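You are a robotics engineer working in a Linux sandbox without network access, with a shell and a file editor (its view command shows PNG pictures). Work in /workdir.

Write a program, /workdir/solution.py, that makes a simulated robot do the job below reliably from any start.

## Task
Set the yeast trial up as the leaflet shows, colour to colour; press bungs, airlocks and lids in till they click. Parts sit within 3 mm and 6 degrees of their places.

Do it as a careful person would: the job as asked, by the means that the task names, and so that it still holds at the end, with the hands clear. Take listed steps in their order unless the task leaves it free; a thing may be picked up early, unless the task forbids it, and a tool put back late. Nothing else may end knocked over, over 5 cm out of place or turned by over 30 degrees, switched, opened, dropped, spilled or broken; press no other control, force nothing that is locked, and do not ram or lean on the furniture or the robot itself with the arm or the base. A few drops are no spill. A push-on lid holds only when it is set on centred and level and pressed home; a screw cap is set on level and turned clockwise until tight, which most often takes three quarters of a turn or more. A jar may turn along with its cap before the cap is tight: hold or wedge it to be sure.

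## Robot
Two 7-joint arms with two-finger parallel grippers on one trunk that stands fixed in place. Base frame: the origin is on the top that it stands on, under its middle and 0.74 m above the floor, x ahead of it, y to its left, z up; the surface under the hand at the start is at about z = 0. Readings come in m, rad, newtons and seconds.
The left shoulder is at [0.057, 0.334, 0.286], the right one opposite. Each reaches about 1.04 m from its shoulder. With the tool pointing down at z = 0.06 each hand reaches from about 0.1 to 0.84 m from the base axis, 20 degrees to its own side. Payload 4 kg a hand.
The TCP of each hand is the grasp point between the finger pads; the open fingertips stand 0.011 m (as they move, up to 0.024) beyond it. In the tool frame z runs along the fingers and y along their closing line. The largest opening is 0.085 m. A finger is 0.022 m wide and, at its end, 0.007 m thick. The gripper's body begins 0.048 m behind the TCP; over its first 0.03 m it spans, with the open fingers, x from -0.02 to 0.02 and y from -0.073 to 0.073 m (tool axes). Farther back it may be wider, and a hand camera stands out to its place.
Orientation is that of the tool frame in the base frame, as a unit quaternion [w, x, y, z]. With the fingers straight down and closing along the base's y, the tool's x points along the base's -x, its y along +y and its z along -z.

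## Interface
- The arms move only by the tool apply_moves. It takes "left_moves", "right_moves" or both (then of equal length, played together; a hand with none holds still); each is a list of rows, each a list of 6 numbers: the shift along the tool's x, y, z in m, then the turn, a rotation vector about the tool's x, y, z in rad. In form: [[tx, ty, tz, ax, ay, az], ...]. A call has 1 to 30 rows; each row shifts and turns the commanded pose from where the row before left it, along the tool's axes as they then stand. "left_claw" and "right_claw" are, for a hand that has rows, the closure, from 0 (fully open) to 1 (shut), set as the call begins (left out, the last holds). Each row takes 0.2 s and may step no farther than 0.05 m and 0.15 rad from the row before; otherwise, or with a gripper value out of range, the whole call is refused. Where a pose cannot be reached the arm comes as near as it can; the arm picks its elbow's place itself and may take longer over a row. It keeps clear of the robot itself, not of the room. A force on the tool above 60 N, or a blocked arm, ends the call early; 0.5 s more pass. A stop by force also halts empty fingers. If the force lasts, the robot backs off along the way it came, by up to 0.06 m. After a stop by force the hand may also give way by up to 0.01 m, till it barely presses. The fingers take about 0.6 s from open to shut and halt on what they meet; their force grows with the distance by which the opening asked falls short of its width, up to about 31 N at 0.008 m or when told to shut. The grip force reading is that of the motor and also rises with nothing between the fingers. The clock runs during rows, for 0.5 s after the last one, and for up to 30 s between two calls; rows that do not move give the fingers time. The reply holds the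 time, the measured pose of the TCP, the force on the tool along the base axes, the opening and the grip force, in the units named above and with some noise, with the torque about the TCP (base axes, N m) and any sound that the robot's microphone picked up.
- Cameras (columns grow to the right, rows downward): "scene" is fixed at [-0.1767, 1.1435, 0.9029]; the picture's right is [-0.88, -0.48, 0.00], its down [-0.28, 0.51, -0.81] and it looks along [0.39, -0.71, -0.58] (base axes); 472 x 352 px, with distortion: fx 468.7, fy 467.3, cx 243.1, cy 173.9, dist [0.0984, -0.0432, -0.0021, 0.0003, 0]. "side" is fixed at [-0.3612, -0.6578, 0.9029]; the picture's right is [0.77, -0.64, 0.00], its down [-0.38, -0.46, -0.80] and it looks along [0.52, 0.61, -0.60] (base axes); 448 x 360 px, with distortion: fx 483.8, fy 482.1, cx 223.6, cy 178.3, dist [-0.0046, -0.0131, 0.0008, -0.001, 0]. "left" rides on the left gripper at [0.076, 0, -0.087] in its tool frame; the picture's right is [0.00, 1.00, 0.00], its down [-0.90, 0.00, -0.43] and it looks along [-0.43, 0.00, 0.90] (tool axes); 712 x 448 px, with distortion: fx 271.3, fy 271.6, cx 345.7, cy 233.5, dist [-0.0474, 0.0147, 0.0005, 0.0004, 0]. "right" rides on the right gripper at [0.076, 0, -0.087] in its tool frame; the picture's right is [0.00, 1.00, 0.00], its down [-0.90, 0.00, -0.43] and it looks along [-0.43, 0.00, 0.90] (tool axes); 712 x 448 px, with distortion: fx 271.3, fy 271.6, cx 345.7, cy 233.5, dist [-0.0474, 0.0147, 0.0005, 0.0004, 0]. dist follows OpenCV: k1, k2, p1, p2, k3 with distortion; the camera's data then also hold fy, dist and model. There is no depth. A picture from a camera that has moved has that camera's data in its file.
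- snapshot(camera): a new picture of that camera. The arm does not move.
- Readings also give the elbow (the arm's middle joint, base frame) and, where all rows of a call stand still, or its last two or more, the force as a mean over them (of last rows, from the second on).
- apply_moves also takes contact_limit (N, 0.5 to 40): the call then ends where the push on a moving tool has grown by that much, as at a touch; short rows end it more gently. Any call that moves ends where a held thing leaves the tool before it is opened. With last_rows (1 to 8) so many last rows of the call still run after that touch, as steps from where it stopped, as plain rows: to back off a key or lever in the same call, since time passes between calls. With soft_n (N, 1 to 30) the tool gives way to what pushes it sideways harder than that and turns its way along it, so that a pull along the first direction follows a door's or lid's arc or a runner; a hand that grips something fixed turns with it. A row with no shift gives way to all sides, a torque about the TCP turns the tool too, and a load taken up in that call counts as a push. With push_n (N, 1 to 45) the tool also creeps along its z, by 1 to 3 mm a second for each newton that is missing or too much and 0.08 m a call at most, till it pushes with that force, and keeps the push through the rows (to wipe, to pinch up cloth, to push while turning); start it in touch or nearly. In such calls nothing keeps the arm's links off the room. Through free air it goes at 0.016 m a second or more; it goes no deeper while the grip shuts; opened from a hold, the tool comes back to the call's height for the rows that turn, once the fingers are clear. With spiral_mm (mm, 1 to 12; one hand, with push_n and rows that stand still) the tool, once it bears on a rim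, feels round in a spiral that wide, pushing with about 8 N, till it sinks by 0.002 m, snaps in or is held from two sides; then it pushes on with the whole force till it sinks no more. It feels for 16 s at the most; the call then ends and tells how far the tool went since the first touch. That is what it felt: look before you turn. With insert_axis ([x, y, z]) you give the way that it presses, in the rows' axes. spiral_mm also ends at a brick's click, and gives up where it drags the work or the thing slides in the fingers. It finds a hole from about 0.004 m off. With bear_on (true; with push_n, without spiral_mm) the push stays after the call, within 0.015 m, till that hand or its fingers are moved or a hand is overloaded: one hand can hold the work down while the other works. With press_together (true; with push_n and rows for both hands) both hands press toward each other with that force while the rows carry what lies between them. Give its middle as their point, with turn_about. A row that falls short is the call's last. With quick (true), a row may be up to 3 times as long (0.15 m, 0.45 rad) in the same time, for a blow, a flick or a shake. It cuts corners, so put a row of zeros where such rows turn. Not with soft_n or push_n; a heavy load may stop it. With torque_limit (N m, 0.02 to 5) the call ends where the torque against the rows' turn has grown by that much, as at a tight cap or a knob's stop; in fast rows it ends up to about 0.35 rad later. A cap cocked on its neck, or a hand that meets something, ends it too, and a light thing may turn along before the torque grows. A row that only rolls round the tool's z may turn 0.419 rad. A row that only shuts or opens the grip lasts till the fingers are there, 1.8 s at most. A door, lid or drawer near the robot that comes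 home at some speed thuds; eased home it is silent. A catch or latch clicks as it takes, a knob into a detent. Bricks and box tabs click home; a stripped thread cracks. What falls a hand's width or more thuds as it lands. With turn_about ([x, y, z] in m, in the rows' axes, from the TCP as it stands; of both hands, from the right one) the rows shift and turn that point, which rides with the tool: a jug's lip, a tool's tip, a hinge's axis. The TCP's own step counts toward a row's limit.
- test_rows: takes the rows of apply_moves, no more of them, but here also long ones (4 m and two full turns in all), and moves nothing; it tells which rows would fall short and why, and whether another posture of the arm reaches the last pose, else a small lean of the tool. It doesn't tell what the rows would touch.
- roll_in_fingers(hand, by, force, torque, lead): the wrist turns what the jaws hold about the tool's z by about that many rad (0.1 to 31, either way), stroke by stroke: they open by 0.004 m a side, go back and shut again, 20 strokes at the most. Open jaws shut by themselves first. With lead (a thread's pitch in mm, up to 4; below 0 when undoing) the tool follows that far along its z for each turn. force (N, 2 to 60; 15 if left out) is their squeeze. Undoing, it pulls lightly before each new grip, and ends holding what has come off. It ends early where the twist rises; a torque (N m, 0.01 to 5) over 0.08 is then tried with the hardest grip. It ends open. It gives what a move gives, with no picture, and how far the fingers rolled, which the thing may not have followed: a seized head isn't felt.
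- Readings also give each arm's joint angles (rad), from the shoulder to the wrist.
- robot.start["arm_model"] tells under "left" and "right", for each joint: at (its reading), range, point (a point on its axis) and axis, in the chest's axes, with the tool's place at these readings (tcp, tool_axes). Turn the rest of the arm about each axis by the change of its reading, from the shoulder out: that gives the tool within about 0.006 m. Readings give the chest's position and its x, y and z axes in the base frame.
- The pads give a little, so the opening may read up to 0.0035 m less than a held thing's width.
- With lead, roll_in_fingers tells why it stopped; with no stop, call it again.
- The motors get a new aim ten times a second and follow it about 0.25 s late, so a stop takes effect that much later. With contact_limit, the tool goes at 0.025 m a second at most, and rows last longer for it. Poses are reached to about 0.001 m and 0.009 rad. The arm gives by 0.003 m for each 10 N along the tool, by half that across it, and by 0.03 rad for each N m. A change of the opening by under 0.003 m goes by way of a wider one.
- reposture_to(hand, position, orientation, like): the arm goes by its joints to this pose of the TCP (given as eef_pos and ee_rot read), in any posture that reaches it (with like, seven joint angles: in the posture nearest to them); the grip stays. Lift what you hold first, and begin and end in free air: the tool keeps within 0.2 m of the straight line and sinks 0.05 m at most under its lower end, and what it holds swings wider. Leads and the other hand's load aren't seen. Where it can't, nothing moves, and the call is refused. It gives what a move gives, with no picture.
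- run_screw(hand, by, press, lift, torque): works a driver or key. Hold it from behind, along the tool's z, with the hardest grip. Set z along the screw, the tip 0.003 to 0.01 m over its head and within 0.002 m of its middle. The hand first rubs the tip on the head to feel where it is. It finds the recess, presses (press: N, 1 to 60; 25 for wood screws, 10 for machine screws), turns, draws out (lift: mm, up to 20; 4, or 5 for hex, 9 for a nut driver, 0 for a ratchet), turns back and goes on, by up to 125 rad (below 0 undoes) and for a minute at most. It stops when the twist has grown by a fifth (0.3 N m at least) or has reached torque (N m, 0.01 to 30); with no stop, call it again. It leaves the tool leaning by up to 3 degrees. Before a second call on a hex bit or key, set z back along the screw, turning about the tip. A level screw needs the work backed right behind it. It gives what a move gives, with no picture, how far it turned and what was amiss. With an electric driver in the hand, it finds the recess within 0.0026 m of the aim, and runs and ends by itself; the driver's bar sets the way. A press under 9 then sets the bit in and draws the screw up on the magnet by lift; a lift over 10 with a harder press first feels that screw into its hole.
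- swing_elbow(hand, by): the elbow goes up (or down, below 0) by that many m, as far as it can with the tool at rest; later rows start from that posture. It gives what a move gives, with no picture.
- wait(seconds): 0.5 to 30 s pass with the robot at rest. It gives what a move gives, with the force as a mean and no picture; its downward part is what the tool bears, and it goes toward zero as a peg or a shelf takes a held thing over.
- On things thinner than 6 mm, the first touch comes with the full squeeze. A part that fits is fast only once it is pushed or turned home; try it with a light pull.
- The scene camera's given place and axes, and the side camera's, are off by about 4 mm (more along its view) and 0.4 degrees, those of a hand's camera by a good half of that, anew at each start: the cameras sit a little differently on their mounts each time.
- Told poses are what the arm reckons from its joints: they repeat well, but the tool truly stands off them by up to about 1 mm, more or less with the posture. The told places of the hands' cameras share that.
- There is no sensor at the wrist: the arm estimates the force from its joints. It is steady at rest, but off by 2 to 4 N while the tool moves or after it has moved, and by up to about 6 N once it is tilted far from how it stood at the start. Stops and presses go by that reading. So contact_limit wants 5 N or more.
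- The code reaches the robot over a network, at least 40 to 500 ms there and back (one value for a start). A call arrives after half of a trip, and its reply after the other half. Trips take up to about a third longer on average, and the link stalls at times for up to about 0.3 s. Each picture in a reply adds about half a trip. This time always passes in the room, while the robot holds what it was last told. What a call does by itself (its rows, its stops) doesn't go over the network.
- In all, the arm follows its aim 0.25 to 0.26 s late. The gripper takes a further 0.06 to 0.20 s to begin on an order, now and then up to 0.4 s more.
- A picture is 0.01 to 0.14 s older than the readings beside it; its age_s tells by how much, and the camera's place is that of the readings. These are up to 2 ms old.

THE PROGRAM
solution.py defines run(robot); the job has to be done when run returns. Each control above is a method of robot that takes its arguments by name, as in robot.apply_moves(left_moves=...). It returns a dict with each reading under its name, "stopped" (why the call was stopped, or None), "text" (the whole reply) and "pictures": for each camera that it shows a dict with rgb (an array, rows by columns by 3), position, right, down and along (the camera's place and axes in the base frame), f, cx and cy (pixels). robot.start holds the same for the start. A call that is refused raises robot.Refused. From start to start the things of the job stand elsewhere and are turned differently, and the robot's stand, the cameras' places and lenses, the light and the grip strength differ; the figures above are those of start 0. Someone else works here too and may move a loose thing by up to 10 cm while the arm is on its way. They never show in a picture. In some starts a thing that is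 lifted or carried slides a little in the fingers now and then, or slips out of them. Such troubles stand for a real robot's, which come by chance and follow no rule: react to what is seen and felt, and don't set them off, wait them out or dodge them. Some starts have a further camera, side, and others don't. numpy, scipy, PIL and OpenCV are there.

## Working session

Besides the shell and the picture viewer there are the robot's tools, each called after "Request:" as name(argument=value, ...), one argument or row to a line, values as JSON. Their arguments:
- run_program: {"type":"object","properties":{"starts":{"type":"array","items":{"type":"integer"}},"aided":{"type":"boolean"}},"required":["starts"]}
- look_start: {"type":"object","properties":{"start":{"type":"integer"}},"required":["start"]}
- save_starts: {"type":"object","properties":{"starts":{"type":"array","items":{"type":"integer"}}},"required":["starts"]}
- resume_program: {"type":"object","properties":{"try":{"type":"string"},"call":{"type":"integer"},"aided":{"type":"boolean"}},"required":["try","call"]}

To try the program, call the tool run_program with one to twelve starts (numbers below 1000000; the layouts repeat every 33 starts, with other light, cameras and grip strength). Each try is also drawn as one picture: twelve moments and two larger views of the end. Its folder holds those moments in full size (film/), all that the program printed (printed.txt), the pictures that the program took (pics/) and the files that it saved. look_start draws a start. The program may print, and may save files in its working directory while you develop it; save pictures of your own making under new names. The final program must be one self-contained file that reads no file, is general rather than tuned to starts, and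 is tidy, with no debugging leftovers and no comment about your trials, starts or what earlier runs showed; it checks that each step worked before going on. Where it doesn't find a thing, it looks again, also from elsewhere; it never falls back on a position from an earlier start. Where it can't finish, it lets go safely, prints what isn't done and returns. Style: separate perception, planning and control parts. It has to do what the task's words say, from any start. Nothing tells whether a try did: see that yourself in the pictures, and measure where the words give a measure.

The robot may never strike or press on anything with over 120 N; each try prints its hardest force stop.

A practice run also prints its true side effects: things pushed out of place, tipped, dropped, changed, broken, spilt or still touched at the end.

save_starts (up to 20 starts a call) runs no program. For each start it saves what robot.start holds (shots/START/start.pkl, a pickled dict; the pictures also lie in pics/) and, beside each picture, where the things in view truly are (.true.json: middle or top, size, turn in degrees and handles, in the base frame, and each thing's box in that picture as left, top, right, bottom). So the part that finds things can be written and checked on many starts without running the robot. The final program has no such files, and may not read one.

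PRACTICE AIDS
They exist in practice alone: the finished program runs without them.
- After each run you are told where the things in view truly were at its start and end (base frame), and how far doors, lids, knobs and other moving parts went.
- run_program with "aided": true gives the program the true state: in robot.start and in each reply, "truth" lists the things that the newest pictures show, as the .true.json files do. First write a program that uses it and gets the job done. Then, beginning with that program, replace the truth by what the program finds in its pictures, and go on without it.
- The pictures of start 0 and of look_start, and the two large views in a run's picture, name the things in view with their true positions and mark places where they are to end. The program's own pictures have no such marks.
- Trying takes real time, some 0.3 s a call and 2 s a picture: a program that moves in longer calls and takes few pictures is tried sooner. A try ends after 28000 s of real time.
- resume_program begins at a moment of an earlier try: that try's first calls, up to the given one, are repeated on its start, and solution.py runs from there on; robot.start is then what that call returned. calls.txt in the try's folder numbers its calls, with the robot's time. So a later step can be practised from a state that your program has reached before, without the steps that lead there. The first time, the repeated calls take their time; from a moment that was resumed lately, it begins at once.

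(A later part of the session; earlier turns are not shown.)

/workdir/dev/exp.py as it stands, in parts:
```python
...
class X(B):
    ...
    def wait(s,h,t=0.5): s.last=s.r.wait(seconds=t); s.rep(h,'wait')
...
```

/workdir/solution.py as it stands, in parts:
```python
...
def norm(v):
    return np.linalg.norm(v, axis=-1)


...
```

View /tmp/s1.png

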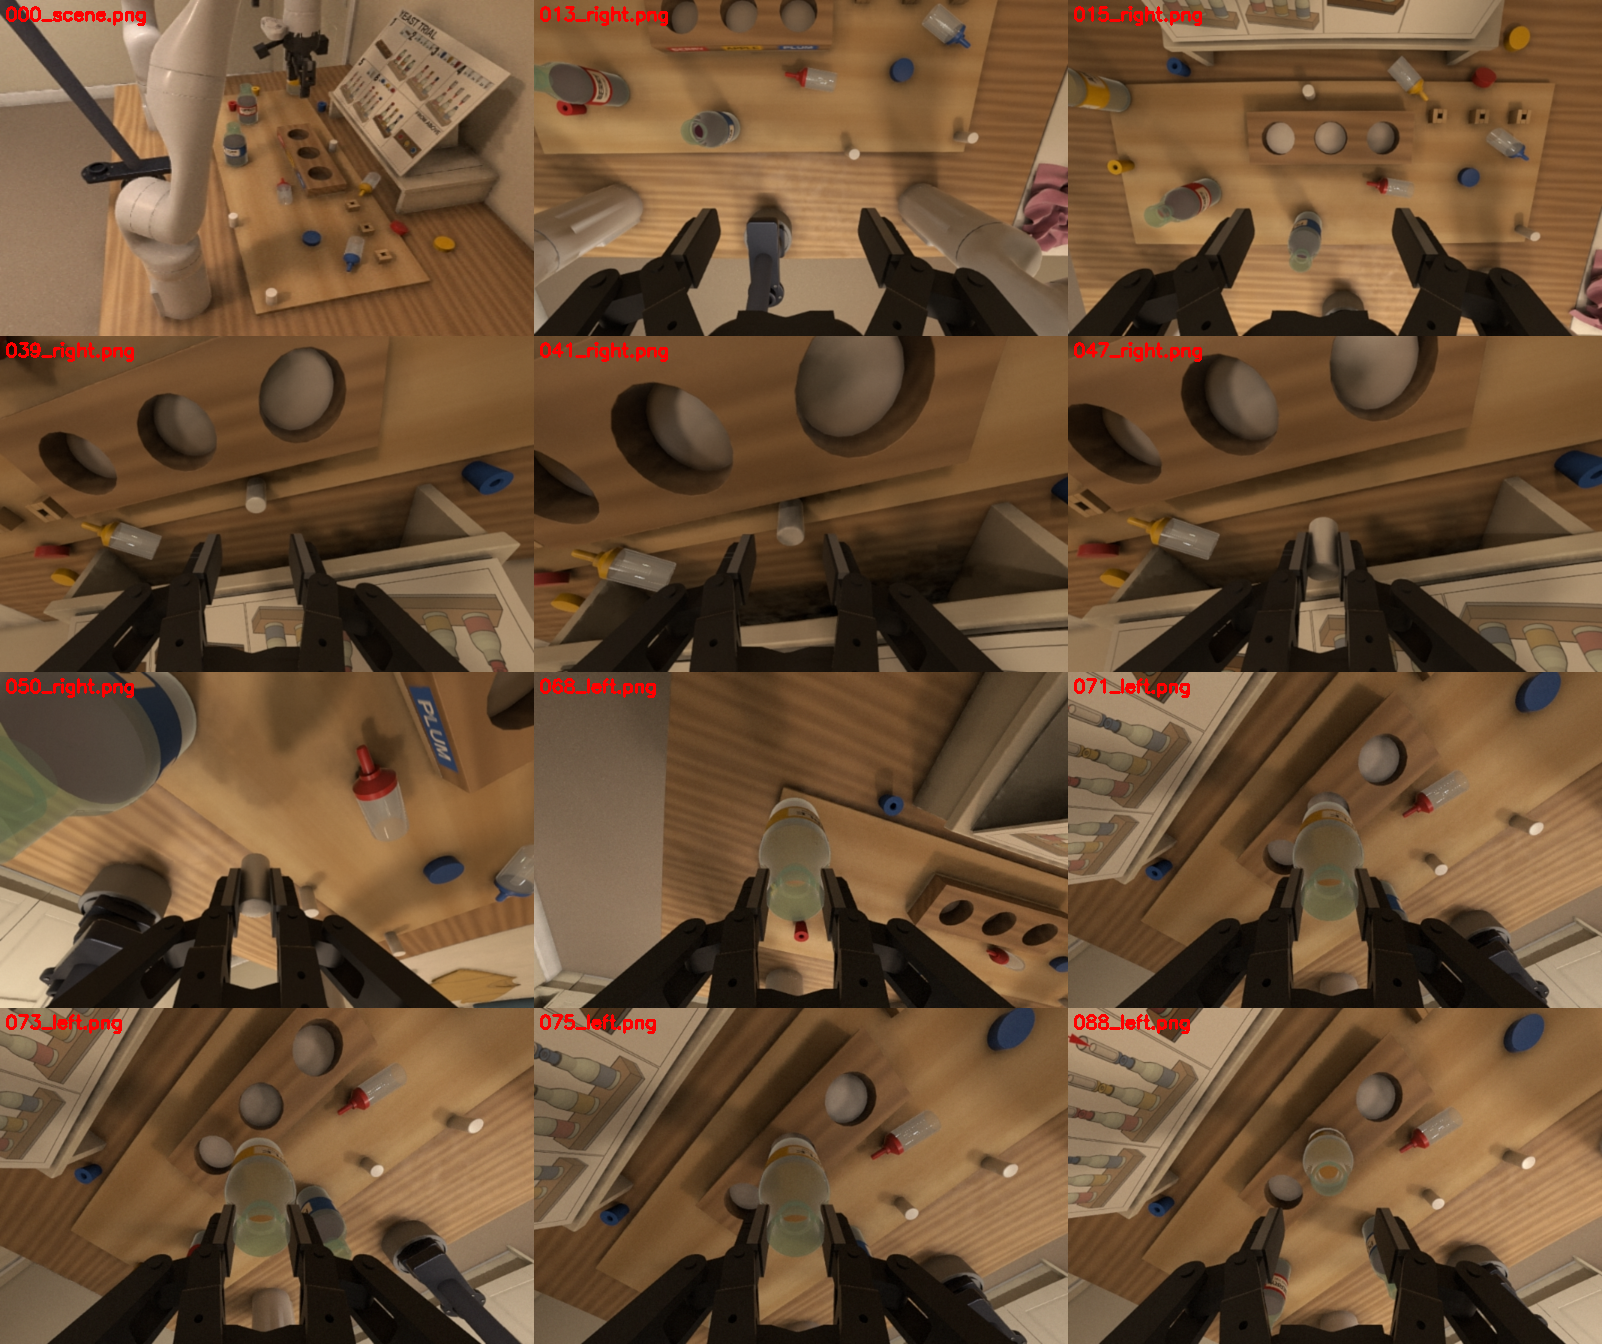

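```bash
cd /workdir; cat > dev/watch.py <<'EOF'
import numpy as np
def run(robot):
    def state(r):
        return {t['name']: np.array(t.get('middle', t.get('top'))) for t in r['truth'] if 'middle' in t or 'top' in t}
    tr = robot.start['truth']
    print(type(tr), (list(tr)[:2] if not isinstance(tr, dict) else list(tr.items())[:2]))
    last = None
    for k in range(12):
        robot.wait(seconds=20)
        r = robot.snapshot(camera='scene')
        try:
            s = state(r)
        except Exception as e:
            print('err', e); continue
        if last is not None:
            for n in s:
                if n in last and np.linalg.norm(s[n]-last[n]) > 0.0008:
                    print(round(r['time_s']), n, last[n], '->', s[n])
        last = s
EOF
cat dev/hooks.py | head -60; cp dev/watch.py solution.py
```

```text
CAP=[16,2000]; _run=run; ST=dict(truth=None,n=0,shot=0,job=None)
LOG=open('log.txt','w') if os.getcwd()!='/workdir' else sys.stdout
def log(*a):
    j=ST['job']; print(f"{j.body.readings['time_s']:6.1f} #{ST['n']}" if j else '',*a,file=LOG,flush=True)
def mm(v): return (np.array(v)*1000).round(1).tolist()
class Spy:
    def __init__(s,r): s.r=r; s.start=r.start; s.Refused=r.Refused
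    def __getattr__(s,name):
        def f(**k):
            if len(ST.get('sb',[]))>CAP[0] or ST['job'] and ST['job'].body.readings['time_s']>CAP[1]: raise KeyboardInterrupt('dev cap')
            try: rep=getattr(s.r,name)(**k)
            except s.Refused as e: log('  REFUSED',name,str(e)[:200]); raise
            ST['n']+=1
            if rep.get('truth'): ST['truth']=rep['truth']
            if rep.get('stopped'):
                h='left' if 'left_moves' in k or k.get('hand')=='left' else 'right'
                log('  STOPPED',name,rep['stopped'][:90].replace('; the commanded pose is now the measured one',''),mm(rep[h+'_eef_pos']),'F',np.round(rep[h+'_wrist_force']).tolist(),'q',np.round(rep[h+'_joint angles'],2).tolist())
            if name!='snapshot':
                with open('calls.pkl','ab') as f: pickle.dump((ST['n'],name,k,{a:b for a,b in rep.items() if a not in('pictures','truth')}),f)
            for l in rep['text'].splitlines():
                if l.startswith('heard'): log('  ',l)
                if 'leant' in l: log('  LEANT',l); ST.setdefault('sb',[]).append(f"{l}@{ST['n']}")
            return rep
        return f
def true_of(kind,colour,near):
    c=[t for t in ST['truth'] or [] if kind_of(t['name'])==kind and (kind=='bell' or colour_of(t['name'])==colour)]
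    return min(c,key=lambda t:norm(np.array(t['centre'])-near)) if c else None
def err(p):
    t=true_of(p.kind,p.colour,p.middle)
    return f"err{mm(p.middle-t['centre'])} tilt{np.degrees(np.arccos(np.clip(p.axis[2],-1,1))):.0f}/{t['tilt']}" if t else f"at{mm(p.middle)} tilt{np.degrees(np.arccos(np.clip(p.axis[2],-1,1))):.0f}"
def nm(p): return f'{(p.colour or "-")[0]}-{p.kind}'
def hook(cls,name,after=None,before=None):
    f=getattr(cls,name)
    def g(self,*a,**k):
        if before: before(self,*a,**k)
        r=f(self,*a,**k)
        if after: after(self,r,*a,**k)
        return r
    setattr(cls,name,g)
def _shot(s,r,hand):
    p=dict(r[0]); p['rgb']=cv2.imencode('.jpg',p['rgb'],[cv2.IMWRITE_JPEG_QUALITY,97,cv2.IMWRITE_JPEG_SAMPLING_FACTOR,0x111111])[1]; j=ST['job']
    rec=dict(n=ST['n'],hand=hand,pic=p,tool=r[1],occ=[(o.pose,o.half,o.round) for o in r[2]],truth=ST['truth'],mount=s.mounts.get(hand),wood=s.wood.get(hand),width=s.body.opening(hand),
        bench=s.scene.bench and s.scene.bench.pose,parts=[(q.kind,q.colour,q.pose,q.placed) for q in s.scene.parts],load=[(q.kind,q.colour,h) for q,h in j.mover.loads.values()])
    with open('shots.pkl','ab') as f: pickle.dump(rec,f)
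hook(Eyes,'shot',_shot)
hook(Eyes,'calibrate',lambda s,r,h,sh:log('mount',h,len(sh),mm(s.mounts[h][:3,3]-CAMERA_MOUNT[:3,3]),s.wood[h].round(2)))
def _disc(s,r,views,*a):
    log('discover',len(views),[f'{nm(p)} {err(p)}' for p in s.scene.parts if p not in ST['old']],'MISSING',[(k,s.scene.missing(k)) for k in STEPS if s.scene.missing(k)])
hook(Eyes,'discover',_disc,lambda s,*a:ST.update(old=list(s.scene.parts)))
hook(Eyes,'refit',lambda s,r,p,v:log('  refit',nm(p),r,err(p)))
hook(Eyes,'vanished',lambda s,r,*a:r and log('  VANISHED',[nm(p)+err(p) for p in r]))
def _inh(s,r,p,v,e):
    r,sc=r; log('  hand',nm(p),f's{sc:.2f}','d',mm((r-e)[:3,3]),f'{np.degrees(np.cross(e[:3,2],r[:3,2])[1]):.1f}deg',err(Part(p.kind,p.colour,v.tool@r)))
hook(Eyes,'in_hand',_inh)
hook(Eyes,'refit_stack',lambda s,r,p,v,*a:log('  stack',nm(p),len(v),f's{r:.2f}','top',mm(p.top),err(p)))
hook(Eyes,'refit_holder',lambda s,r,*a:log('  holder',mm(r[:3,3])))
def _att(s,p,t,c=None):
    H=invert(p.pose)@t.take; log(f"== {nm(p)} {t.hand} {'FIT '+str(c) if t.final else 'DOWN'} c{t.cost:.1f} phi{np.degrees(np.arctan2(-H[2,0],-H[2,2])):.0f} h{H[2,3]*1000:.0f} lean{np.degrees(np.arccos(-t.take[2,2])):.0f} w{t.width*1000:.0f}/{t.span*1000:.0f}",mm(p.middle),f'cpu{time.process_time():.0f}')
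hook(Job,'attempt',None,_att)
def _save(j,*a):
```

```bash
cd /workdir; cat > dev/watch.py <<'EOF'
import numpy as np
def run(robot):
    def state(r):
        return {t['name']: np.array(t['centre']) for t in r['truth'] if 'centre' in t}
    last = state(robot.start)
    for k in range(12):
        robot.wait(seconds=20)
        r = robot.snapshot(camera='scene')
        s = state(r)
        for n in s:
            if n in last and np.linalg.norm(s[n]-last[n]) > 0.0005:
                print(round(r['time_s']), n, last[n], '->', s[n])
        last.update(s)
EOF
cp dev/watch.py solution.py
```

```text
(no output)
```

Request:
run_program(
  starts=[213,15],
  aided=true,
)

```text
start 213: the program ran to its end; ended at 249 s after 24 calls; force stops 0; side effects: none; picture: runs/034_start213/film.png
truly, at the start (base frame, m): red-labelled trial bottle middle [0.294, 0.28, 0.08], turned 175.0 degrees; airlock bell middle [0.48, 0.068, 0.03], turned -175.0 degrees; yellow-labelled trial bottle middle [0.482, 0.438, 0.08], turned 64.0 degrees; airlock bell middle [0.207, -0.38, 0.03], turned 82.0 degrees; blue-labelled trial bottle middle [0.224, 0.076, 0.08], turned -42.0 degrees; airlock bell middle [0.177, -0.164, 0.03], turned 175.0 degrees; red bung middle [0.263, 0.355, 0.027], turned -18.0 degrees; red-footed airlock middle [0.307, -0.083, 0.028], turned -10.0 degrees; red airlock lid middle [0.512, -0.256, 0.015], turned 134.0 degrees; yellow bung middle [0.35, 0.438, 0.027], turned -135.0 degrees; yellow-footed airlock middle [0.499, -0.114, 0.028], turned 136.0 degrees; yellow airlock lid middle [0.581, -0.316, 0.007], turned 115.0 degrees; blue bung middle [0.529, 0.307, 0.015], turned 78.0 degrees; blue-footed airlock middle [0.383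, -0.317, 0.028], turned 148.0 degrees; blue airlock lid middle [0.323, -0.247, 0.019], turned 124.0 degrees; bottle holder middle [0.4, 0.03, 0.031], turned -90.0 degrees
truly, at the end (base frame, m): red-labelled trial bottle middle [0.294, 0.28, 0.08], turned 175.0 degrees; airlock bell middle [0.48, 0.068, 0.03], turned -175.0 degrees; yellow-labelled trial bottle middle [0.482, 0.438, 0.08], turned 64.0 degrees; airlock bell middle [0.207, -0.38, 0.03], turned 82.0 degrees; blue-labelled trial bottle middle [0.224, 0.076, 0.08], turned -42.0 degrees; airlock bell middle [0.177, -0.164, 0.03], turned 175.0 degrees; red bung middle [0.263, 0.355, 0.027], turned -18.0 degrees; red-footed airlock middle [0.307, -0.083, 0.028], turned -10.0 degrees; red airlock lid middle [0.512, -0.256, 0.015], turned 134.0 degrees; yellow bung middle [0.35, 0.438, 0.027], turned -135.0 degrees; yellow-footed airlock middle [0.499, -0.114, 0.028], turned 136.0 degrees; yellow airlock lid middle [0.581, -0.316, 0.007], turned 115.0 degrees; blue bung middle [0.529, 0.307, 0.015], turned 78.0 degrees; blue-footed airlock middle [0.383, -0.317, 0.028], turned 148.0 degrees; blue airlock lid middle [0.323, -0.247, 0.019], turned 124.0 degrees; bottle holder middle [0.4, 0.03, 0.031], turned -90.0 degrees

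start 15: the program ran to its end; ended at 251 s after 24 calls; force stops 0; side effects: none; picture: runs/034_start15/film.png
truly, at the start (base frame, m): red-labelled trial bottle middle [0.294, 0.28, 0.08], turned 175.0 degrees; airlock bell middle [0.48, 0.068, 0.03], turned -175.0 degrees; yellow-labelled trial bottle middle [0.482, 0.438, 0.08], turned 64.0 degrees; airlock bell middle [0.207, -0.38, 0.03], turned 82.0 degrees; blue-labelled trial bottle middle [0.224, 0.076, 0.08], turned -42.0 degrees; airlock bell middle [0.177, -0.164, 0.03], turned 175.0 degrees; red bung middle [0.263, 0.355, 0.027], turned -18.0 degrees; red-footed airlock middle [0.307, -0.083, 0.028], turned -10.0 degrees; red airlock lid middle [0.512, -0.256, 0.015], turned 134.0 degrees; yellow bung middle [0.35, 0.438, 0.027], turned -135.0 degrees; yellow-footed airlock middle [0.499, -0.114, 0.028], turned 135.0 degrees; yellow airlock lid middle [0.581, -0.316, 0.007], turned 115.0 degrees; blue bung middle [0.529, 0.307, 0.015], turned 78.0 degrees; blue-footed airlock middle [0.383, -0.317, 0.028], turned 148.0 degrees; blue airlock lid middle [0.323, -0.247, 0.019], turned 124.0 degrees; yeast trial leaflet middle [0.633, 0.041, 0.233], turned -90.0 degrees
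truly, at the end (base frame, m): red-labelled trial bottle middle [0.294, 0.28, 0.08], turned 175.0 degrees; airlock bell middle [0.48, 0.068, 0.03], turned -175.0 degrees; yellow-labelled trial bottle middle [0.482, 0.438, 0.08], turned 64.0 degrees; airlock bell middle [0.207, -0.38, 0.03], turned 82.0 degrees; blue-labelled trial bottle middle [0.224, 0.076, 0.08], turned -42.0 degrees; airlock bell middle [0.177, -0.164, 0.03], turned 175.0 degrees; red bung middle [0.263, 0.355, 0.027], turned -18.0 degrees; red-footed airlock middle [0.307, -0.083, 0.028], turned -10.0 degrees; red airlock lid middle [0.512, -0.256, 0.015], turned 134.0 degrees; yellow bung middle [0.35, 0.438, 0.027], turned -135.0 degrees; yellow-footed airlock middle [0.499, -0.114, 0.028], turned 135.0 degrees; yellow airlock lid middle [0.581, -0.316, 0.007], turned 115.0 degrees; blue bung middle [0.529, 0.307, 0.015], turned 78.0 degrees; blue-footed airlock middle [0.383, -0.317, 0.028], turned 148.0 degrees; blue airlock lid middle [0.323, -0.247, 0.019], turned 124.0 degrees; yeast trial leaflet middle [0.633, 0.041, 0.233], turned -90.0 degrees
```

```bash
cd /workdir; cp dev/solution_033.py solution.py; cat runs/034*/printed.txt
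```

```text
(no output)
```

```bash
cd /workdir; cat > solution.py <<'EOF'
import numpy as np
def run(robot):
    for cam in ('scene','side','left','right'):
        r = robot.snapshot(camera=cam)
        print(cam, [(t['centre']) for t in r['truth'] if 'yellow-footed' in t['name']], r['right_eef_pos'], r['left_eef_pos'])
EOF
```

```text
(no output)
```

Request:
resume_program(
  try="033_start213",
  call=45,
  aided=true,
)

```text
start 213: the program crashed; ended at 88 s after 1 calls; force stops 0; side effects: none; picture: runs/035_start213/film.png
truly, at the start (base frame, m): red-labelled trial bottle middle [0.294, 0.28, 0.08], turned 175.0 degrees; airlock bell middle [0.48, 0.068, 0.03], turned -175.0 degrees; yellow-labelled trial bottle middle [0.482, 0.438, 0.08], turned 64.0 degrees; airlock bell middle [0.207, -0.38, 0.03], turned 82.0 degrees; blue-labelled trial bottle middle [0.224, 0.076, 0.08], turned -42.0 degrees; airlock bell middle [0.177, -0.164, 0.03], turned 175.0 degrees; red bung middle [0.263, 0.355, 0.027], turned -18.0 degrees; red-footed airlock middle [0.307, -0.083, 0.028], turned -10.0 degrees; red airlock lid middle [0.512, -0.256, 0.015], turned 134.0 degrees; yellow bung middle [0.35, 0.438, 0.027], turned -135.0 degrees; yellow-footed airlock middle [0.499, -0.114, 0.028], turned 136.0 degrees; yellow airlock lid middle [0.581, -0.316, 0.007], turned 115.0 degrees; blue bung middle [0.529, 0.307, 0.015], turned 78.0 degrees; blue-footed airlock middle [0.383, -0.317, 0.028], turned 148.0 degrees; blue airlock lid middle [0.323, -0.247, 0.019], turned 124.0 degrees; bottle holder middle [0.4, 0.03, 0.031], turned -90.0 degrees
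truly, at the end (base frame, m): red-labelled trial bottle middle [0.294, 0.28, 0.08], turned 175.0 degrees; airlock bell middle [0.215, -0.03, 0.03], turned 66.0 degrees; yellow-labelled trial bottle middle [0.482, 0.438, 0.08], turned 64.0 degrees; airlock bell middle [0.207, -0.38, 0.03], turned 82.0 degrees; blue-labelled trial bottle middle [0.224, 0.076, 0.08], turned -42.0 degrees; airlock bell middle [0.177, -0.164, 0.03], turned 175.0 degrees; red bung middle [0.263, 0.355, 0.027], turned -18.0 degrees; red-footed airlock middle [0.31, -0.083, 0.028], turned -10.0 degrees; red airlock lid middle [0.512, -0.256, 0.015], turned 134.0 degrees; yellow bung middle [0.35, 0.438, 0.027], turned -135.0 degrees; yellow-footed airlock middle [0.565, -0.162, 0.016], turned 129.0 degrees; yellow airlock lid middle [0.581, -0.316, 0.007], turned 115.0 degrees; blue bung middle [0.529, 0.307, 0.015], turned 78.0 degrees; blue-footed airlock middle [0.385, -0.318, 0.028], turned 148.0 degrees; blue airlock lid middle [0.323, -0.247, 0.019], turned 124.0 degrees; trial board middle [0.34, 0.03, 0.016], turned -90.0 degrees
Traceback (most recent call last):
  File "solution.py", line 5, in run
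    print(cam, [(t['centre']) for t in r['truth'] if 'yellow-footed' in t['name']], r['right_eef_pos'], r['left_eef_pos'])
                                                                                    ~^^^^^^^^^^^^^^^^^
KeyError: 'right_eef_pos'
```

```bash
cd /workdir; cp solution.py dev/peek.py; cp dev/solution_033.py solution.py; cat runs/035*/printed.txt; sed -n 62,80p runs/033_start213/calls.txt
```

```text
Traceback (most recent call last):
  File "solution.py", line 5, in run
    print(cam, [(t['centre']) for t in r['truth'] if 'yellow-footed' in t['name']], r['right_eef_pos'], r['left_eef_pos'])
                                                                                    ~^^^^^^^^^^^^^^^^^
KeyError: 'right_eef_pos'
62 116.5 s apply_moves
63 117.3 s apply_moves
64 118.0 s apply_moves
65 118.8 s apply_moves
66 119.6 s apply_moves
67 121.2 s apply_moves
68 123.4 s apply_moves
69 125.2 s apply_moves
70 126.4 s apply_moves
71 128.5 s apply_moves
72 128.6 s snapshot
73 136.9 s apply_moves
74 143.6 s apply_moves
75 143.6 s snapshot
76 146.0 s apply_moves
77 146.1 s snapshot
78 148.0 s apply_moves
79 149.4 s apply_moves
80 151.1 s apply_moves
```

```bash
cd /workdir; cat > dev/peek.py <<'EOF'
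import numpy as np
def run(robot):
    r = robot.start
    print({k: v for k, v in r.items() if k not in ('pictures', 'truth', 'arm_model', 'text')})
    print(r.get('text'))
    for k in range(3):
        for cam in ('scene','side'):
            r = robot.snapshot(camera=cam)
            print(cam, [(t['name'][:6], t['centre']) for t in r['truth'] if 'footed' in t['name']])
        robot.wait(seconds=3)
EOF
cp dev/peek.py solution.py
```

```text
(no output)
```

Request:
resume_program(
  try="033_start213",
  call=41,
  aided=true,
)

```text
start 213: the program ran to its end; ended at 95 s after 9 calls; force stops 0; side effects: trial bell red is still touched; picture: runs/036_start213/film.png
truly, at the start (base frame, m): red-labelled trial bottle middle [0.294, 0.28, 0.08], turned 175.0 degrees; airlock bell middle [0.48, 0.068, 0.03], turned -175.0 degrees; yellow-labelled trial bottle middle [0.482, 0.438, 0.08], turned 64.0 degrees; airlock bell middle [0.207, -0.38, 0.03], turned 82.0 degrees; blue-labelled trial bottle middle [0.224, 0.076, 0.08], turned -42.0 degrees; airlock bell middle [0.177, -0.164, 0.03], turned 175.0 degrees; red bung middle [0.263, 0.355, 0.027], turned -18.0 degrees; red-footed airlock middle [0.307, -0.083, 0.028], turned -10.0 degrees; red airlock lid middle [0.512, -0.256, 0.015], turned 134.0 degrees; yellow bung middle [0.35, 0.438, 0.027], turned -135.0 degrees; yellow-footed airlock middle [0.499, -0.114, 0.028], turned 136.0 degrees; yellow airlock lid middle [0.581, -0.316, 0.007], turned 115.0 degrees; blue bung middle [0.529, 0.307, 0.015], turned 78.0 degrees; blue-footed airlock middle [0.383, -0.317, 0.028], turned 148.0 degrees; blue airlock lid middle [0.323, -0.247, 0.019], turned 124.0 degrees; bottle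 holder middle [0.4, 0.03, 0.031], turned -90.0 degrees
truly, at the end (base frame, m): red-labelled trial bottle middle [0.294, 0.28, 0.08], turned 175.0 degrees; airlock bell middle [0.216, -0.031, 0.039], turned 65.0 degrees; yellow-labelled trial bottle middle [0.482, 0.438, 0.08], turned 64.0 degrees; airlock bell middle [0.207, -0.38, 0.03], turned 82.0 degrees; blue-labelled trial bottle middle [0.224, 0.076, 0.08], turned -42.0 degrees; airlock bell middle [0.177, -0.164, 0.03], turned 175.0 degrees; red bung middle [0.263, 0.355, 0.027], turned -18.0 degrees; red-footed airlock middle [0.307, -0.083, 0.028], turned -10.0 degrees; red airlock lid middle [0.512, -0.256, 0.015], turned 134.0 degrees; yellow bung middle [0.35, 0.438, 0.027], turned -135.0 degrees; yellow-footed airlock middle [0.499, -0.114, 0.028], turned 136.0 degrees; yellow airlock lid middle [0.581, -0.316, 0.007], turned 115.0 degrees; blue bung middle [0.529, 0.307, 0.015], turned 78.0 degrees; blue-footed airlock middle [0.383, -0.317, 0.028], turned 148.0 degrees; blue airlock lid middle [0.323, -0.247, 0.019], turned 124.0 degrees; trial board middle [0.34, 0.03, 0.016], turned -90.0 degrees
{'stopped': None, 'time_s': 83.7, 'left_eef_pos': [0.2103, 0.5894, 0.3804], 'left_ee_rot': [0.001, 0.869, 0.495, 0.002], 'left_wrist_force': [-0.4, 0.1, 0.6], 'left_moment': [-0.09, -0.12, 0.06], 'left_gripper_width': 0.0852, 'left_gripper_force': 0.0, 'left_joint angles': [-0.534, -0.054, 0.49, 1.67, 0.023, 1.517, -0.012], 'left_elbow': [0.04, 0.3249, 0.7058], 'right_eef_pos': [0.2189, -0.0276, 0.0563], 'right_ee_rot': [0.05, 0.917, 0.377, -0.12], 'right_wrist_force': [-0.1, 1.5, 2.8], 'right_moment': [-0.16, -0.1, 0.17], 'right_gripper_width': 0.0196, 'right_gripper_force': 27.8, 'right_joint angles':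 [0.974, 0.648, -0.077, 1.939, -0.026, 0.81, -0.239], 'right_elbow': [0.2069, -0.1228, 0.6219], "right joints allow a turn about the tool's z of": [3.84, -4.538], 'chest position': [0.0001, -0.0, 0.2857], 'chest axes': [[1.0, 0.0, 0.0], [0.0, 1.0, 0.0], [0.0, 0.0, 1.0]]}
time_s: 83.7
left_eef_pos: [0.2103, 0.5894, 0.3804]
left_ee_rot: [0.001, 0.869, 0.495, 0.002]
left_wrist_force: [-0.4, 0.1, 0.6]
left_moment: [-0.09, -0.12, 0.06]
left_gripper_width: 0.0852
left_gripper_force: 0.0
left_joint angles: [-0.534, -0.054, 0.49, 1.67, 0.023, 1.517, -0.012]
left_elbow: [0.04, 0.3249, 0.7058]
right_eef_pos: [0.2189, -0.0276, 0.0563]
right_ee_rot: [0.05, 0.917, 0.377, -0.12]
right_wrist_force: [-0.1, 1.5, 2.8]
right_moment: [-0.16, -0.1, 0.17]
right_gripper_width: 0.0196
right_gripper_force: 27.8
right_joint angles: [0.974, 0.648, -0.077, 1.939, -0.026, 0.81, -0.239]
right_elbow: [0.2069, -0.1228, 0.6219]
right joints allow a turn about the tool's z of: [3.84, -4.538]
chest position: [0.0001, -0.0, 0.2857]
chest axes: [[1.0, 0.0, 0.0], [0.0, 1.0, 0.0], [0.0, 0.0, 1.0]]
scene [('red-fo', [0.307, -0.083, 0.028]), ('yellow', [0.499, -0.114, 0.028]), ('blue-f', [0.383, -0.317, 0.028])]
side [('red-fo', [0.307, -0.083, 0.028]), ('yellow', [0.499, -0.114, 0.028]), ('blue-f', [0.383, -0.317, 0.028])]
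scene [('red-fo', [0.307, -0.083, 0.028]), ('yellow', [0.499, -0.114, 0.028]), ('blue-f', [0.383, -0.317, 0.028])]
side [('red-fo', [0.307, -0.083, 0.028]), ('yellow', [0.499, -0.114, 0.028]), ('blue-f', [0.383, -0.317, 0.028])]
scene [('red-fo', [0.307, -0.083, 0.028]), ('yellow', [0.499, -0.114, 0.028]), ('blue-f', [0.383, -0.317, 0.028])]
side [('red-fo', [0.307, -0.083, 0.028]), ('yellow', [0.499, -0.114, 0.028]), ('blue-f', [0.383, -0.317, 0.028])]
```

```bash
cd /workdir; cp dev/solution_033.py solution.py; cat runs/036*/printed.txt | cut -c1-900
```

```text
{'stopped': None, 'time_s': 83.7, 'left_eef_pos': [0.2103, 0.5894, 0.3804], 'left_ee_rot': [0.001, 0.869, 0.495, 0.002], 'left_wrist_force': [-0.4, 0.1, 0.6], 'left_moment': [-0.09, -0.12, 0.06], 'left_gripper_width': 0.0852, 'left_gripper_force': 0.0, 'left_joint angles': [-0.534, -0.054, 0.49, 1.67, 0.023, 1.517, -0.012], 'left_elbow': [0.04, 0.3249, 0.7058], 'right_eef_pos': [0.2189, -0.0276, 0.0563], 'right_ee_rot': [0.05, 0.917, 0.377, -0.12], 'right_wrist_force': [-0.1, 1.5, 2.8], 'right_moment': [-0.16, -0.1, 0.17], 'right_gripper_width': 0.0196, 'right_gripper_force': 27.8, 'right_joint angles': [0.974, 0.648, -0.077, 1.939, -0.026, 0.81, -0.239], 'right_elbow': [0.2069, -0.1228, 0.6219], "right joints allow a turn about the tool's z of": [3.84, -4.538], 'chest position': [0.0001, -0.0, 0.2857], 'chest axes': [[1.0, 0.0, 0.0], [0.0, 1.0, 0.0], [0.0, 0.0, 1.0]]}
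time_s: 83.7
left_eef_pos: [0.2103, 0.5894, 0.3804]
left_ee_rot: [0.001, 0.869, 0.495, 0.002]
left_wrist_force: [-0.4, 0.1, 0.6]
left_moment: [-0.09, -0.12, 0.06]
left_gripper_width: 0.0852
left_gripper_force: 0.0
left_joint angles: [-0.534, -0.054, 0.49, 1.67, 0.023, 1.517, -0.012]
left_elbow: [0.04, 0.3249, 0.7058]
right_eef_pos: [0.2189, -0.0276, 0.0563]
right_ee_rot: [0.05, 0.917, 0.377, -0.12]
right_wrist_force: [-0.1, 1.5, 2.8]
right_moment: [-0.16, -0.1, 0.17]
right_gripper_width: 0.0196
right_gripper_force: 27.8
right_joint angles: [0.974, 0.648, -0.077, 1.939, -0.026, 0.81, -0.239]
right_elbow: [0.2069, -0.1228, 0.6219]
right joints allow a turn about the tool's z of: [3.84, -4.538]
chest position: [0.0001, -0.0, 0.2857]
chest axes: [[1.0, 0.0, 0.0], [0.0, 1.0, 0.0], [0.0, 0.0, 1.0]]
scene [('red-fo', [0.307, -0.083, 0.028]), ('yellow', [0.499, -0.114, 0.028]), ('blue-f', [0.383, -0.317, 0.028])]
side [('red-fo', [0.307, -0.083, 0.028]), ('yellow', [0.499, -0.114, 0.028]), ('blue-f', [0.383, -0.317, 0.028])]
scene [('red-fo', [0.307, -0.083, 0.028]), ('yellow', [0.499, -0.114, 0.028]), ('blue-f', [0.383, -0.317, 0.028])]
side [('red-fo', [0.307, -0.083, 0.028]), ('yellow', [0.499, -0.114, 0.028]), ('blue-f', [0.383, -0.317, 0.028])]
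scene [('red-fo', [0.307, -0.083, 0.028]), ('yellow', [0.499, -0.114, 0.028]), ('blue-f', [0.383, -0.317, 0.028])]
side [('red-fo', [0.307, -0.083, 0.028]), ('yellow', [0.499, -0.114, 0.028]), ('blue-f', [0.383, -0.317, 0.028])]
```

```bash
cd /workdir; cat > dev/peek.py <<'EOF'
import numpy as np
def run(robot):
    r = robot.start
    print({k: v for k, v in r.items() if k.startswith('right_') or k == 'stopped'}, r['text'][-200:])
    for k in range(3):
        r = robot.snapshot(camera='scene')
        print([(t['name'][:6], t['centre']) for t in r['truth'] if 'footed' in t['name'] or 'board' in t['name'] or 'holder' in t['name']])
        robot.wait(seconds=2)
EOF
cp dev/peek.py solution.py; cat src/d_control.py
```

```text
# =============================================================================
# Control
# =============================================================================


class Setback(Exception):
    """A step did not go as planned; the caller looks again and tries anew."""

    def __init__(self, reason, lost=()):
        super().__init__(reason)
        self.lost = lost    # the parts that are not where they were thought to be


class Body:
    """The robot's controls in terms of poses in the base frame."""

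    MAX_ROWS = 30

    def __init__(self, robot):
        self.robot = robot
        self.readings = robot.start
        self.aim = {hand: self.pose(hand) for hand in HANDS}
        self.sounds = []

    def pose(self, hand):
        w, *vector = self.readings[hand + "_ee_rot"]
        pose = frame(self.readings[hand + "_eef_pos"])
        pose[:3, :3] = rotation_matrix(2 * np.arctan2(norm(vector), w) * unit(vector))
        return pose

    def joints(self, hand):
        return np.array(self.readings[hand + "_joint angles"])

    def opening(self, hand):
        return self.readings[hand + "_gripper_width"]

    def squeeze(self, hand):
        return self.readings[hand + "_gripper_force"]

    def lag(self, hand):
        """How far the hand is held up over where it was sent; the arm acts as a spring."""
        return self.pose(hand)[2, 3] - self.aim[hand][2, 3]

    def heard(self, sound):
        return self.sounds.count(sound)

    def picture(self, hand):
        return self.robot.snapshot(camera=hand)["pictures"][hand]

    def _take(self, reply):
        self.readings = reply
        for text in reply["text"].splitlines():
            if text.startswith("heard:"):
                self.sounds += [word.strip() for word in text[len("heard:"):].split(",")]

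    def track(self, hand, poses, opening=None, touch=None):
        """Run through the poses, one row each.  Tells whether the last one was reached."""
        options = {}
        if opening is not None:
            options[hand + "_claw"] = float(np.clip(1 - opening / FULL_OPENING, 0, 1))
        if touch is not None:
            options["contact_limit"] = touch
        poses = np.concatenate([line(a, b, 0.048, 0.146) for a, b in zip([self.aim[hand], *poses], poses)])
        for first in range(0, len(poses), self.MAX_ROWS):
            part = np.array([self.aim[hand], *poses[first:first + self.MAX_ROWS]])
            steps = invert(part[:-1]) @ part[1:]
            rows = np.hstack([steps[:, :3, 3], rotation_vector(steps[:, :3, :3])])
            self._take(self.robot.apply_moves(**{hand + "_moves": rows.tolist()}, **options))
            distance, angle = separation(self.pose(hand), part[-1])
            if self.readings["stopped"] or distance > 0.012 or angle > 0.06:
                self.aim[hand] = self.pose(hand)
                return False
            self.aim[hand] = part[-1]
        return True

    def move(self, hand, goal, step=0.04, opening=None, touch=None):
        return self.track(hand, line(self.aim[hand], goal, step), opening, touch)

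    def shift(self, hand, by, step=0.04, touch=None):
        return self.move(hand, shifted(self.aim[hand], by), step, touch=touch)

    def correct(self, hand, goal, step=0.02, touch=None):
        """Move by what separates the measured pose from the goal, which cancels sag."""
        return self.move(hand, goal @ invert(self.pose(hand)) @ self.aim[hand], step, touch=touch)

    def relax(self, hand):
        if self.lag(hand) > 0.0025:
            self.shift(hand, self.lag(hand) * Z)

    def grip(self, hand, opening):
        self.track(hand, [self.aim[hand]], opening)
        return self.opening(hand)

    def reposture(self, hand, pose, q):
        turn = cv2.Rodrigues(pose[:3, :3])[0].ravel()
        quaternion = np.append(np.cos(norm(turn) / 2), np.sin(norm(turn) / 2) * unit(turn))
        self._take(self.robot.reposture_to(hand=hand, position=pose[:3, 3].tolist(),
                                           orientation=quaternion.tolist(), like=q.tolist()))
        arrived = not self.readings["stopped"] and separation(self.pose(hand), pose)[0] < 0.01
        self.aim[hand] = pose if arrived else self.pose(hand)
        return arrived


class Mover:
    """Takes the hands from place to place, one at a time, around everything known."""

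    def __init__(self, body, planner):
        self.body, self.planner = body, planner
        self.loads = {}    # hand: the part that it holds, and that part's pose on the tool
        self.parked = set()

    def spheres(self, hand, opening=None):
        """What rides on the tool, with the fingers as they are and as they are about to be."""
        spheres = [HAND_SPHERES, finger_spheres(self.body.opening(hand))]
        if opening is not None:
            spheres.append(finger_spheres(opening))
        if hand in self.loads:
            part, pose = self.loads[hand]
            spheres.append(part.shape.spheres(pose))
        return np.vstack(spheres)

    def surroundings(self, hand, but=()):
        held = [part for part, _ in self.loads.values()]
        return self.planner.surroundings(hand, (*held, *but), self.body.joints(other_hand(hand)))

    def engage(self, hand):
        """Get the other arm out of this one's way."""
        if other_hand(hand) not in self.parked:
            self.park(other_hand(hand))
        self.parked.discard(hand)

    def park(self, hand):
        self.travel(hand, self.planner.parking(hand)[0])
        self.parked.add(hand)

    def travel(self, hand, goal, opening=None):
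        """Go to the goal by rows where the arm then keeps a good posture, else by its joints."""
        body, planner, arm = self.body, self.planner, self.planner.arms[hand]
        solids, spheres, q = self.surroundings(hand), self.spheres(hand, opening), body.joints(hand)
        chain = planner.route(hand, q, goal, spheres, solids)
        if chain is None:
            raise Setback("found no clear way")

        def require(arrived):
            if not arrived:
                raise Setback("the arm was stopped on its way")
        rows = []
        for (here, posture), (pose, next_posture) in itertools.pairwise([(body.aim[hand], q), *chain]):
            line_up = planner.joint_line(hand, posture, next_posture, 0.04)
            poses = [*arm.forward(line_up)[0][1:-1], pose]
            passed = arm.follow(q, poses)
            least = min(0.015, planner.gap(hand, line_up, spheres, solids).min() - 0.004)
            if (passed is not None and arm.alike(passed[-1], next_posture)
                    and planner.arm_gap(hand, passed, solids).min() > least):
                rows, q = rows + poses, passed[-1]
                continue
            require(not rows or body.track(hand, rows))
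            swing = planner.joint_line(hand, body.joints(hand), next_posture, 0.015)
            if rows and planner.gap(hand, swing, spheres, solids).min() < least:
                require(self.swing(hand, here, posture))
            require(self.swing(hand, pose, next_posture))
            rows, q = [], body.joints(hand)
        if rows or opening is not None:
            require(body.track(hand, rows or [goal], opening))

    def swing(self, hand, pose, posture, halvings=2):
        """Go by the joints; in halves, if the whole way is refused.  Tells whether it arrived."""
        try:
            return self.body.reposture(hand, pose, posture)
        except self.body.robot.Refused:
            half = (self.body.joints(hand) + posture) / 2
            ends = (self.planner.arms[hand].forward(half)[0][0], half), (pose, posture)
            return halvings > 0 and all(self.swing(hand, *end, halvings - 1) for end in ends)

    def steady(self, hand, goal):
        """Work the measured pose onto the goal, against friction in the joints."""
        for _ in range(4):
            distance, angle = separation(self.body.pose(hand), goal)
            if distance < 0.0004 and angle < 0.012:
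                break
            self.body.correct(hand, goal)

    def withdraw(self, hand):
        """If the hand is close to something, draw it back or up, whichever leads into the open."""
        pose, spheres, solids = self.body.aim[hand], self.spheres(hand), self.surroundings(hand)
        if self.planner.hand_gap(hand, pose, spheres, solids) < 0.015:
            distances = (0.01, 0.025, 0.045, 0.07)
            ways = [np.array([shifted(pose, distance * way) for distance in distances]) for way in (Z, -pose[:3, 2])]
            self.body.track(hand, max(ways[::1 if hand in self.loads else -1],
                                      key=lambda way: self.planner.hand_gap(hand, way, spheres, solids, 0.005).sum()))

    def aim_camera(self, hand, eyes, target):
        """Bring the hand's camera to one of the eyes, facing the target.  Tells whether it could."""
        self.engage(hand)
        pose = self.planner.viewpoint(hand, self.body.joints(hand), eyes, target,
                                      self.spheres(hand, FULL_OPENING), self.surroundings(hand))
        if pose is not None:
            self.travel(hand, pose, FULL_OPENING)
        return pose is not None
```

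Request:
resume_program(
  try="033_start213",
  call=42,
  aided=true,
)

```text
start 213: the program ran to its end; ended at 94 s after 6 calls; force stops 0; side effects: trial bell red is still touched; picture: runs/037_start213/film.png
truly, at the start (base frame, m): red-labelled trial bottle middle [0.294, 0.28, 0.08], turned 175.0 degrees; airlock bell middle [0.48, 0.068, 0.03], turned -175.0 degrees; yellow-labelled trial bottle middle [0.482, 0.438, 0.08], turned 64.0 degrees; airlock bell middle [0.207, -0.38, 0.03], turned 82.0 degrees; blue-labelled trial bottle middle [0.224, 0.076, 0.08], turned -42.0 degrees; airlock bell middle [0.177, -0.164, 0.03], turned 175.0 degrees; red bung middle [0.263, 0.355, 0.027], turned -18.0 degrees; red-footed airlock middle [0.307, -0.083, 0.028], turned -10.0 degrees; red airlock lid middle [0.512, -0.256, 0.015], turned 134.0 degrees; yellow bung middle [0.35, 0.438, 0.027], turned -135.0 degrees; yellow-footed airlock middle [0.499, -0.114, 0.028], turned 136.0 degrees; yellow airlock lid middle [0.581, -0.316, 0.007], turned 115.0 degrees; blue bung middle [0.529, 0.307, 0.015], turned 78.0 degrees; blue-footed airlock middle [0.383, -0.317, 0.028], turned 148.0 degrees; blue airlock lid middle [0.323, -0.247, 0.019], turned 124.0 degrees; bottle holder middle [0.4, 0.03, 0.031], turned -90.0 degrees
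truly, at the end (base frame, m): red-labelled trial bottle middle [0.294, 0.28, 0.08], turned 175.0 degrees; airlock bell middle [0.215, -0.03, 0.03], turned 66.0 degrees; yellow-labelled trial bottle middle [0.482, 0.438, 0.08], turned 64.0 degrees; airlock bell middle [0.207, -0.38, 0.03], turned 82.0 degrees; blue-labelled trial bottle middle [0.224, 0.076, 0.08], turned -42.0 degrees; airlock bell middle [0.177, -0.164, 0.03], turned 175.0 degrees; red bung middle [0.263, 0.355, 0.027], turned -18.0 degrees; red-footed airlock middle [0.31, -0.083, 0.028], turned -10.0 degrees; red airlock lid middle [0.512, -0.256, 0.015], turned 134.0 degrees; yellow bung middle [0.35, 0.438, 0.027], turned -135.0 degrees; yellow-footed airlock middle [0.562, -0.163, 0.016], turned 129.0 degrees; yellow airlock lid middle [0.581, -0.316, 0.007], turned 115.0 degrees; blue bung middle [0.529, 0.307, 0.015], turned 78.0 degrees; blue-footed airlock middle [0.385, -0.318, 0.028], turned 148.0 degrees; blue airlock lid middle [0.323, -0.247, 0.019], turned 124.0 degrees; trial board middle [0.34, 0.03, 0.016], turned -90.0 degrees
{'stopped': None, 'right_eef_pos': [0.2182, -0.0272, 0.048], 'right_ee_rot': [0.053, 0.916, 0.381, -0.117], 'right_wrist_force': [-0.1, 0.0, 3.3], 'right_moment': [0.02, -0.18, 0.19], 'right_gripper_width': 0.0196, 'right_gripper_force': 27.8, 'right_joint angles': [0.986, 0.665, -0.073, 1.944, -0.017, 0.785, -0.246], 'right_elbow': [0.2079, -0.1168, 0.6169]} _elbow: [0.2079, -0.1168, 0.6169]
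right joints allow a turn about the tool's z of: [3.84, -4.538]
chest position: [0.0001, -0.0, 0.2857]
chest axes: [[1.0, 0.0, 0.0], [0.0, 1.0, 0.0], [0.0, 0.0, 1.0]]
[('red-fo', [0.307, -0.083, 0.028]), ('yellow', [0.499, -0.114, 0.028]), ('blue-f', [0.383, -0.317, 0.028]), ('trial ', [0.34, 0.03, 0.016])]
[('red-fo', [0.31, -0.083, 0.028]), ('yellow', [0.562, -0.163, 0.016]), ('blue-f', [0.385, -0.318, 0.028]), ('trial ', [0.34, 0.03, 0.016])]
[('red-fo', [0.31, -0.083, 0.028]), ('yellow', [0.562, -0.163, 0.016]), ('blue-f', [0.385, -0.318, 0.028]), ('trial ', [0.34, 0.03, 0.016])]
```

```bash
cd /workdir; cp dev/solution_033.py solution.py; cat runs/037*/printed.txt | cut -c1-900
```

```text
{'stopped': None, 'right_eef_pos': [0.2182, -0.0272, 0.048], 'right_ee_rot': [0.053, 0.916, 0.381, -0.117], 'right_wrist_force': [-0.1, 0.0, 3.3], 'right_moment': [0.02, -0.18, 0.19], 'right_gripper_width': 0.0196, 'right_gripper_force': 27.8, 'right_joint angles': [0.986, 0.665, -0.073, 1.944, -0.017, 0.785, -0.246], 'right_elbow': [0.2079, -0.1168, 0.6169]} _elbow: [0.2079, -0.1168, 0.6169]
right joints allow a turn about the tool's z of: [3.84, -4.538]
chest position: [0.0001, -0.0, 0.2857]
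chest axes: [[1.0, 0.0, 0.0], [0.0, 1.0, 0.0], [0.0, 0.0, 1.0]]
[('red-fo', [0.307, -0.083, 0.028]), ('yellow', [0.499, -0.114, 0.028]), ('blue-f', [0.383, -0.317, 0.028]), ('trial ', [0.34, 0.03, 0.016])]
[('red-fo', [0.31, -0.083, 0.028]), ('yellow', [0.562, -0.163, 0.016]), ('blue-f', [0.385, -0.318, 0.028]), ('trial ', [0.34, 0.03, 0.016])]
[('red-fo', [0.31, -0.083, 0.028]), ('yellow', [0.562, -0.163, 0.016]), ('blue-f', [0.385, -0.318, 0.028]), ('trial ', [0.34, 0.03, 0.016])]
```

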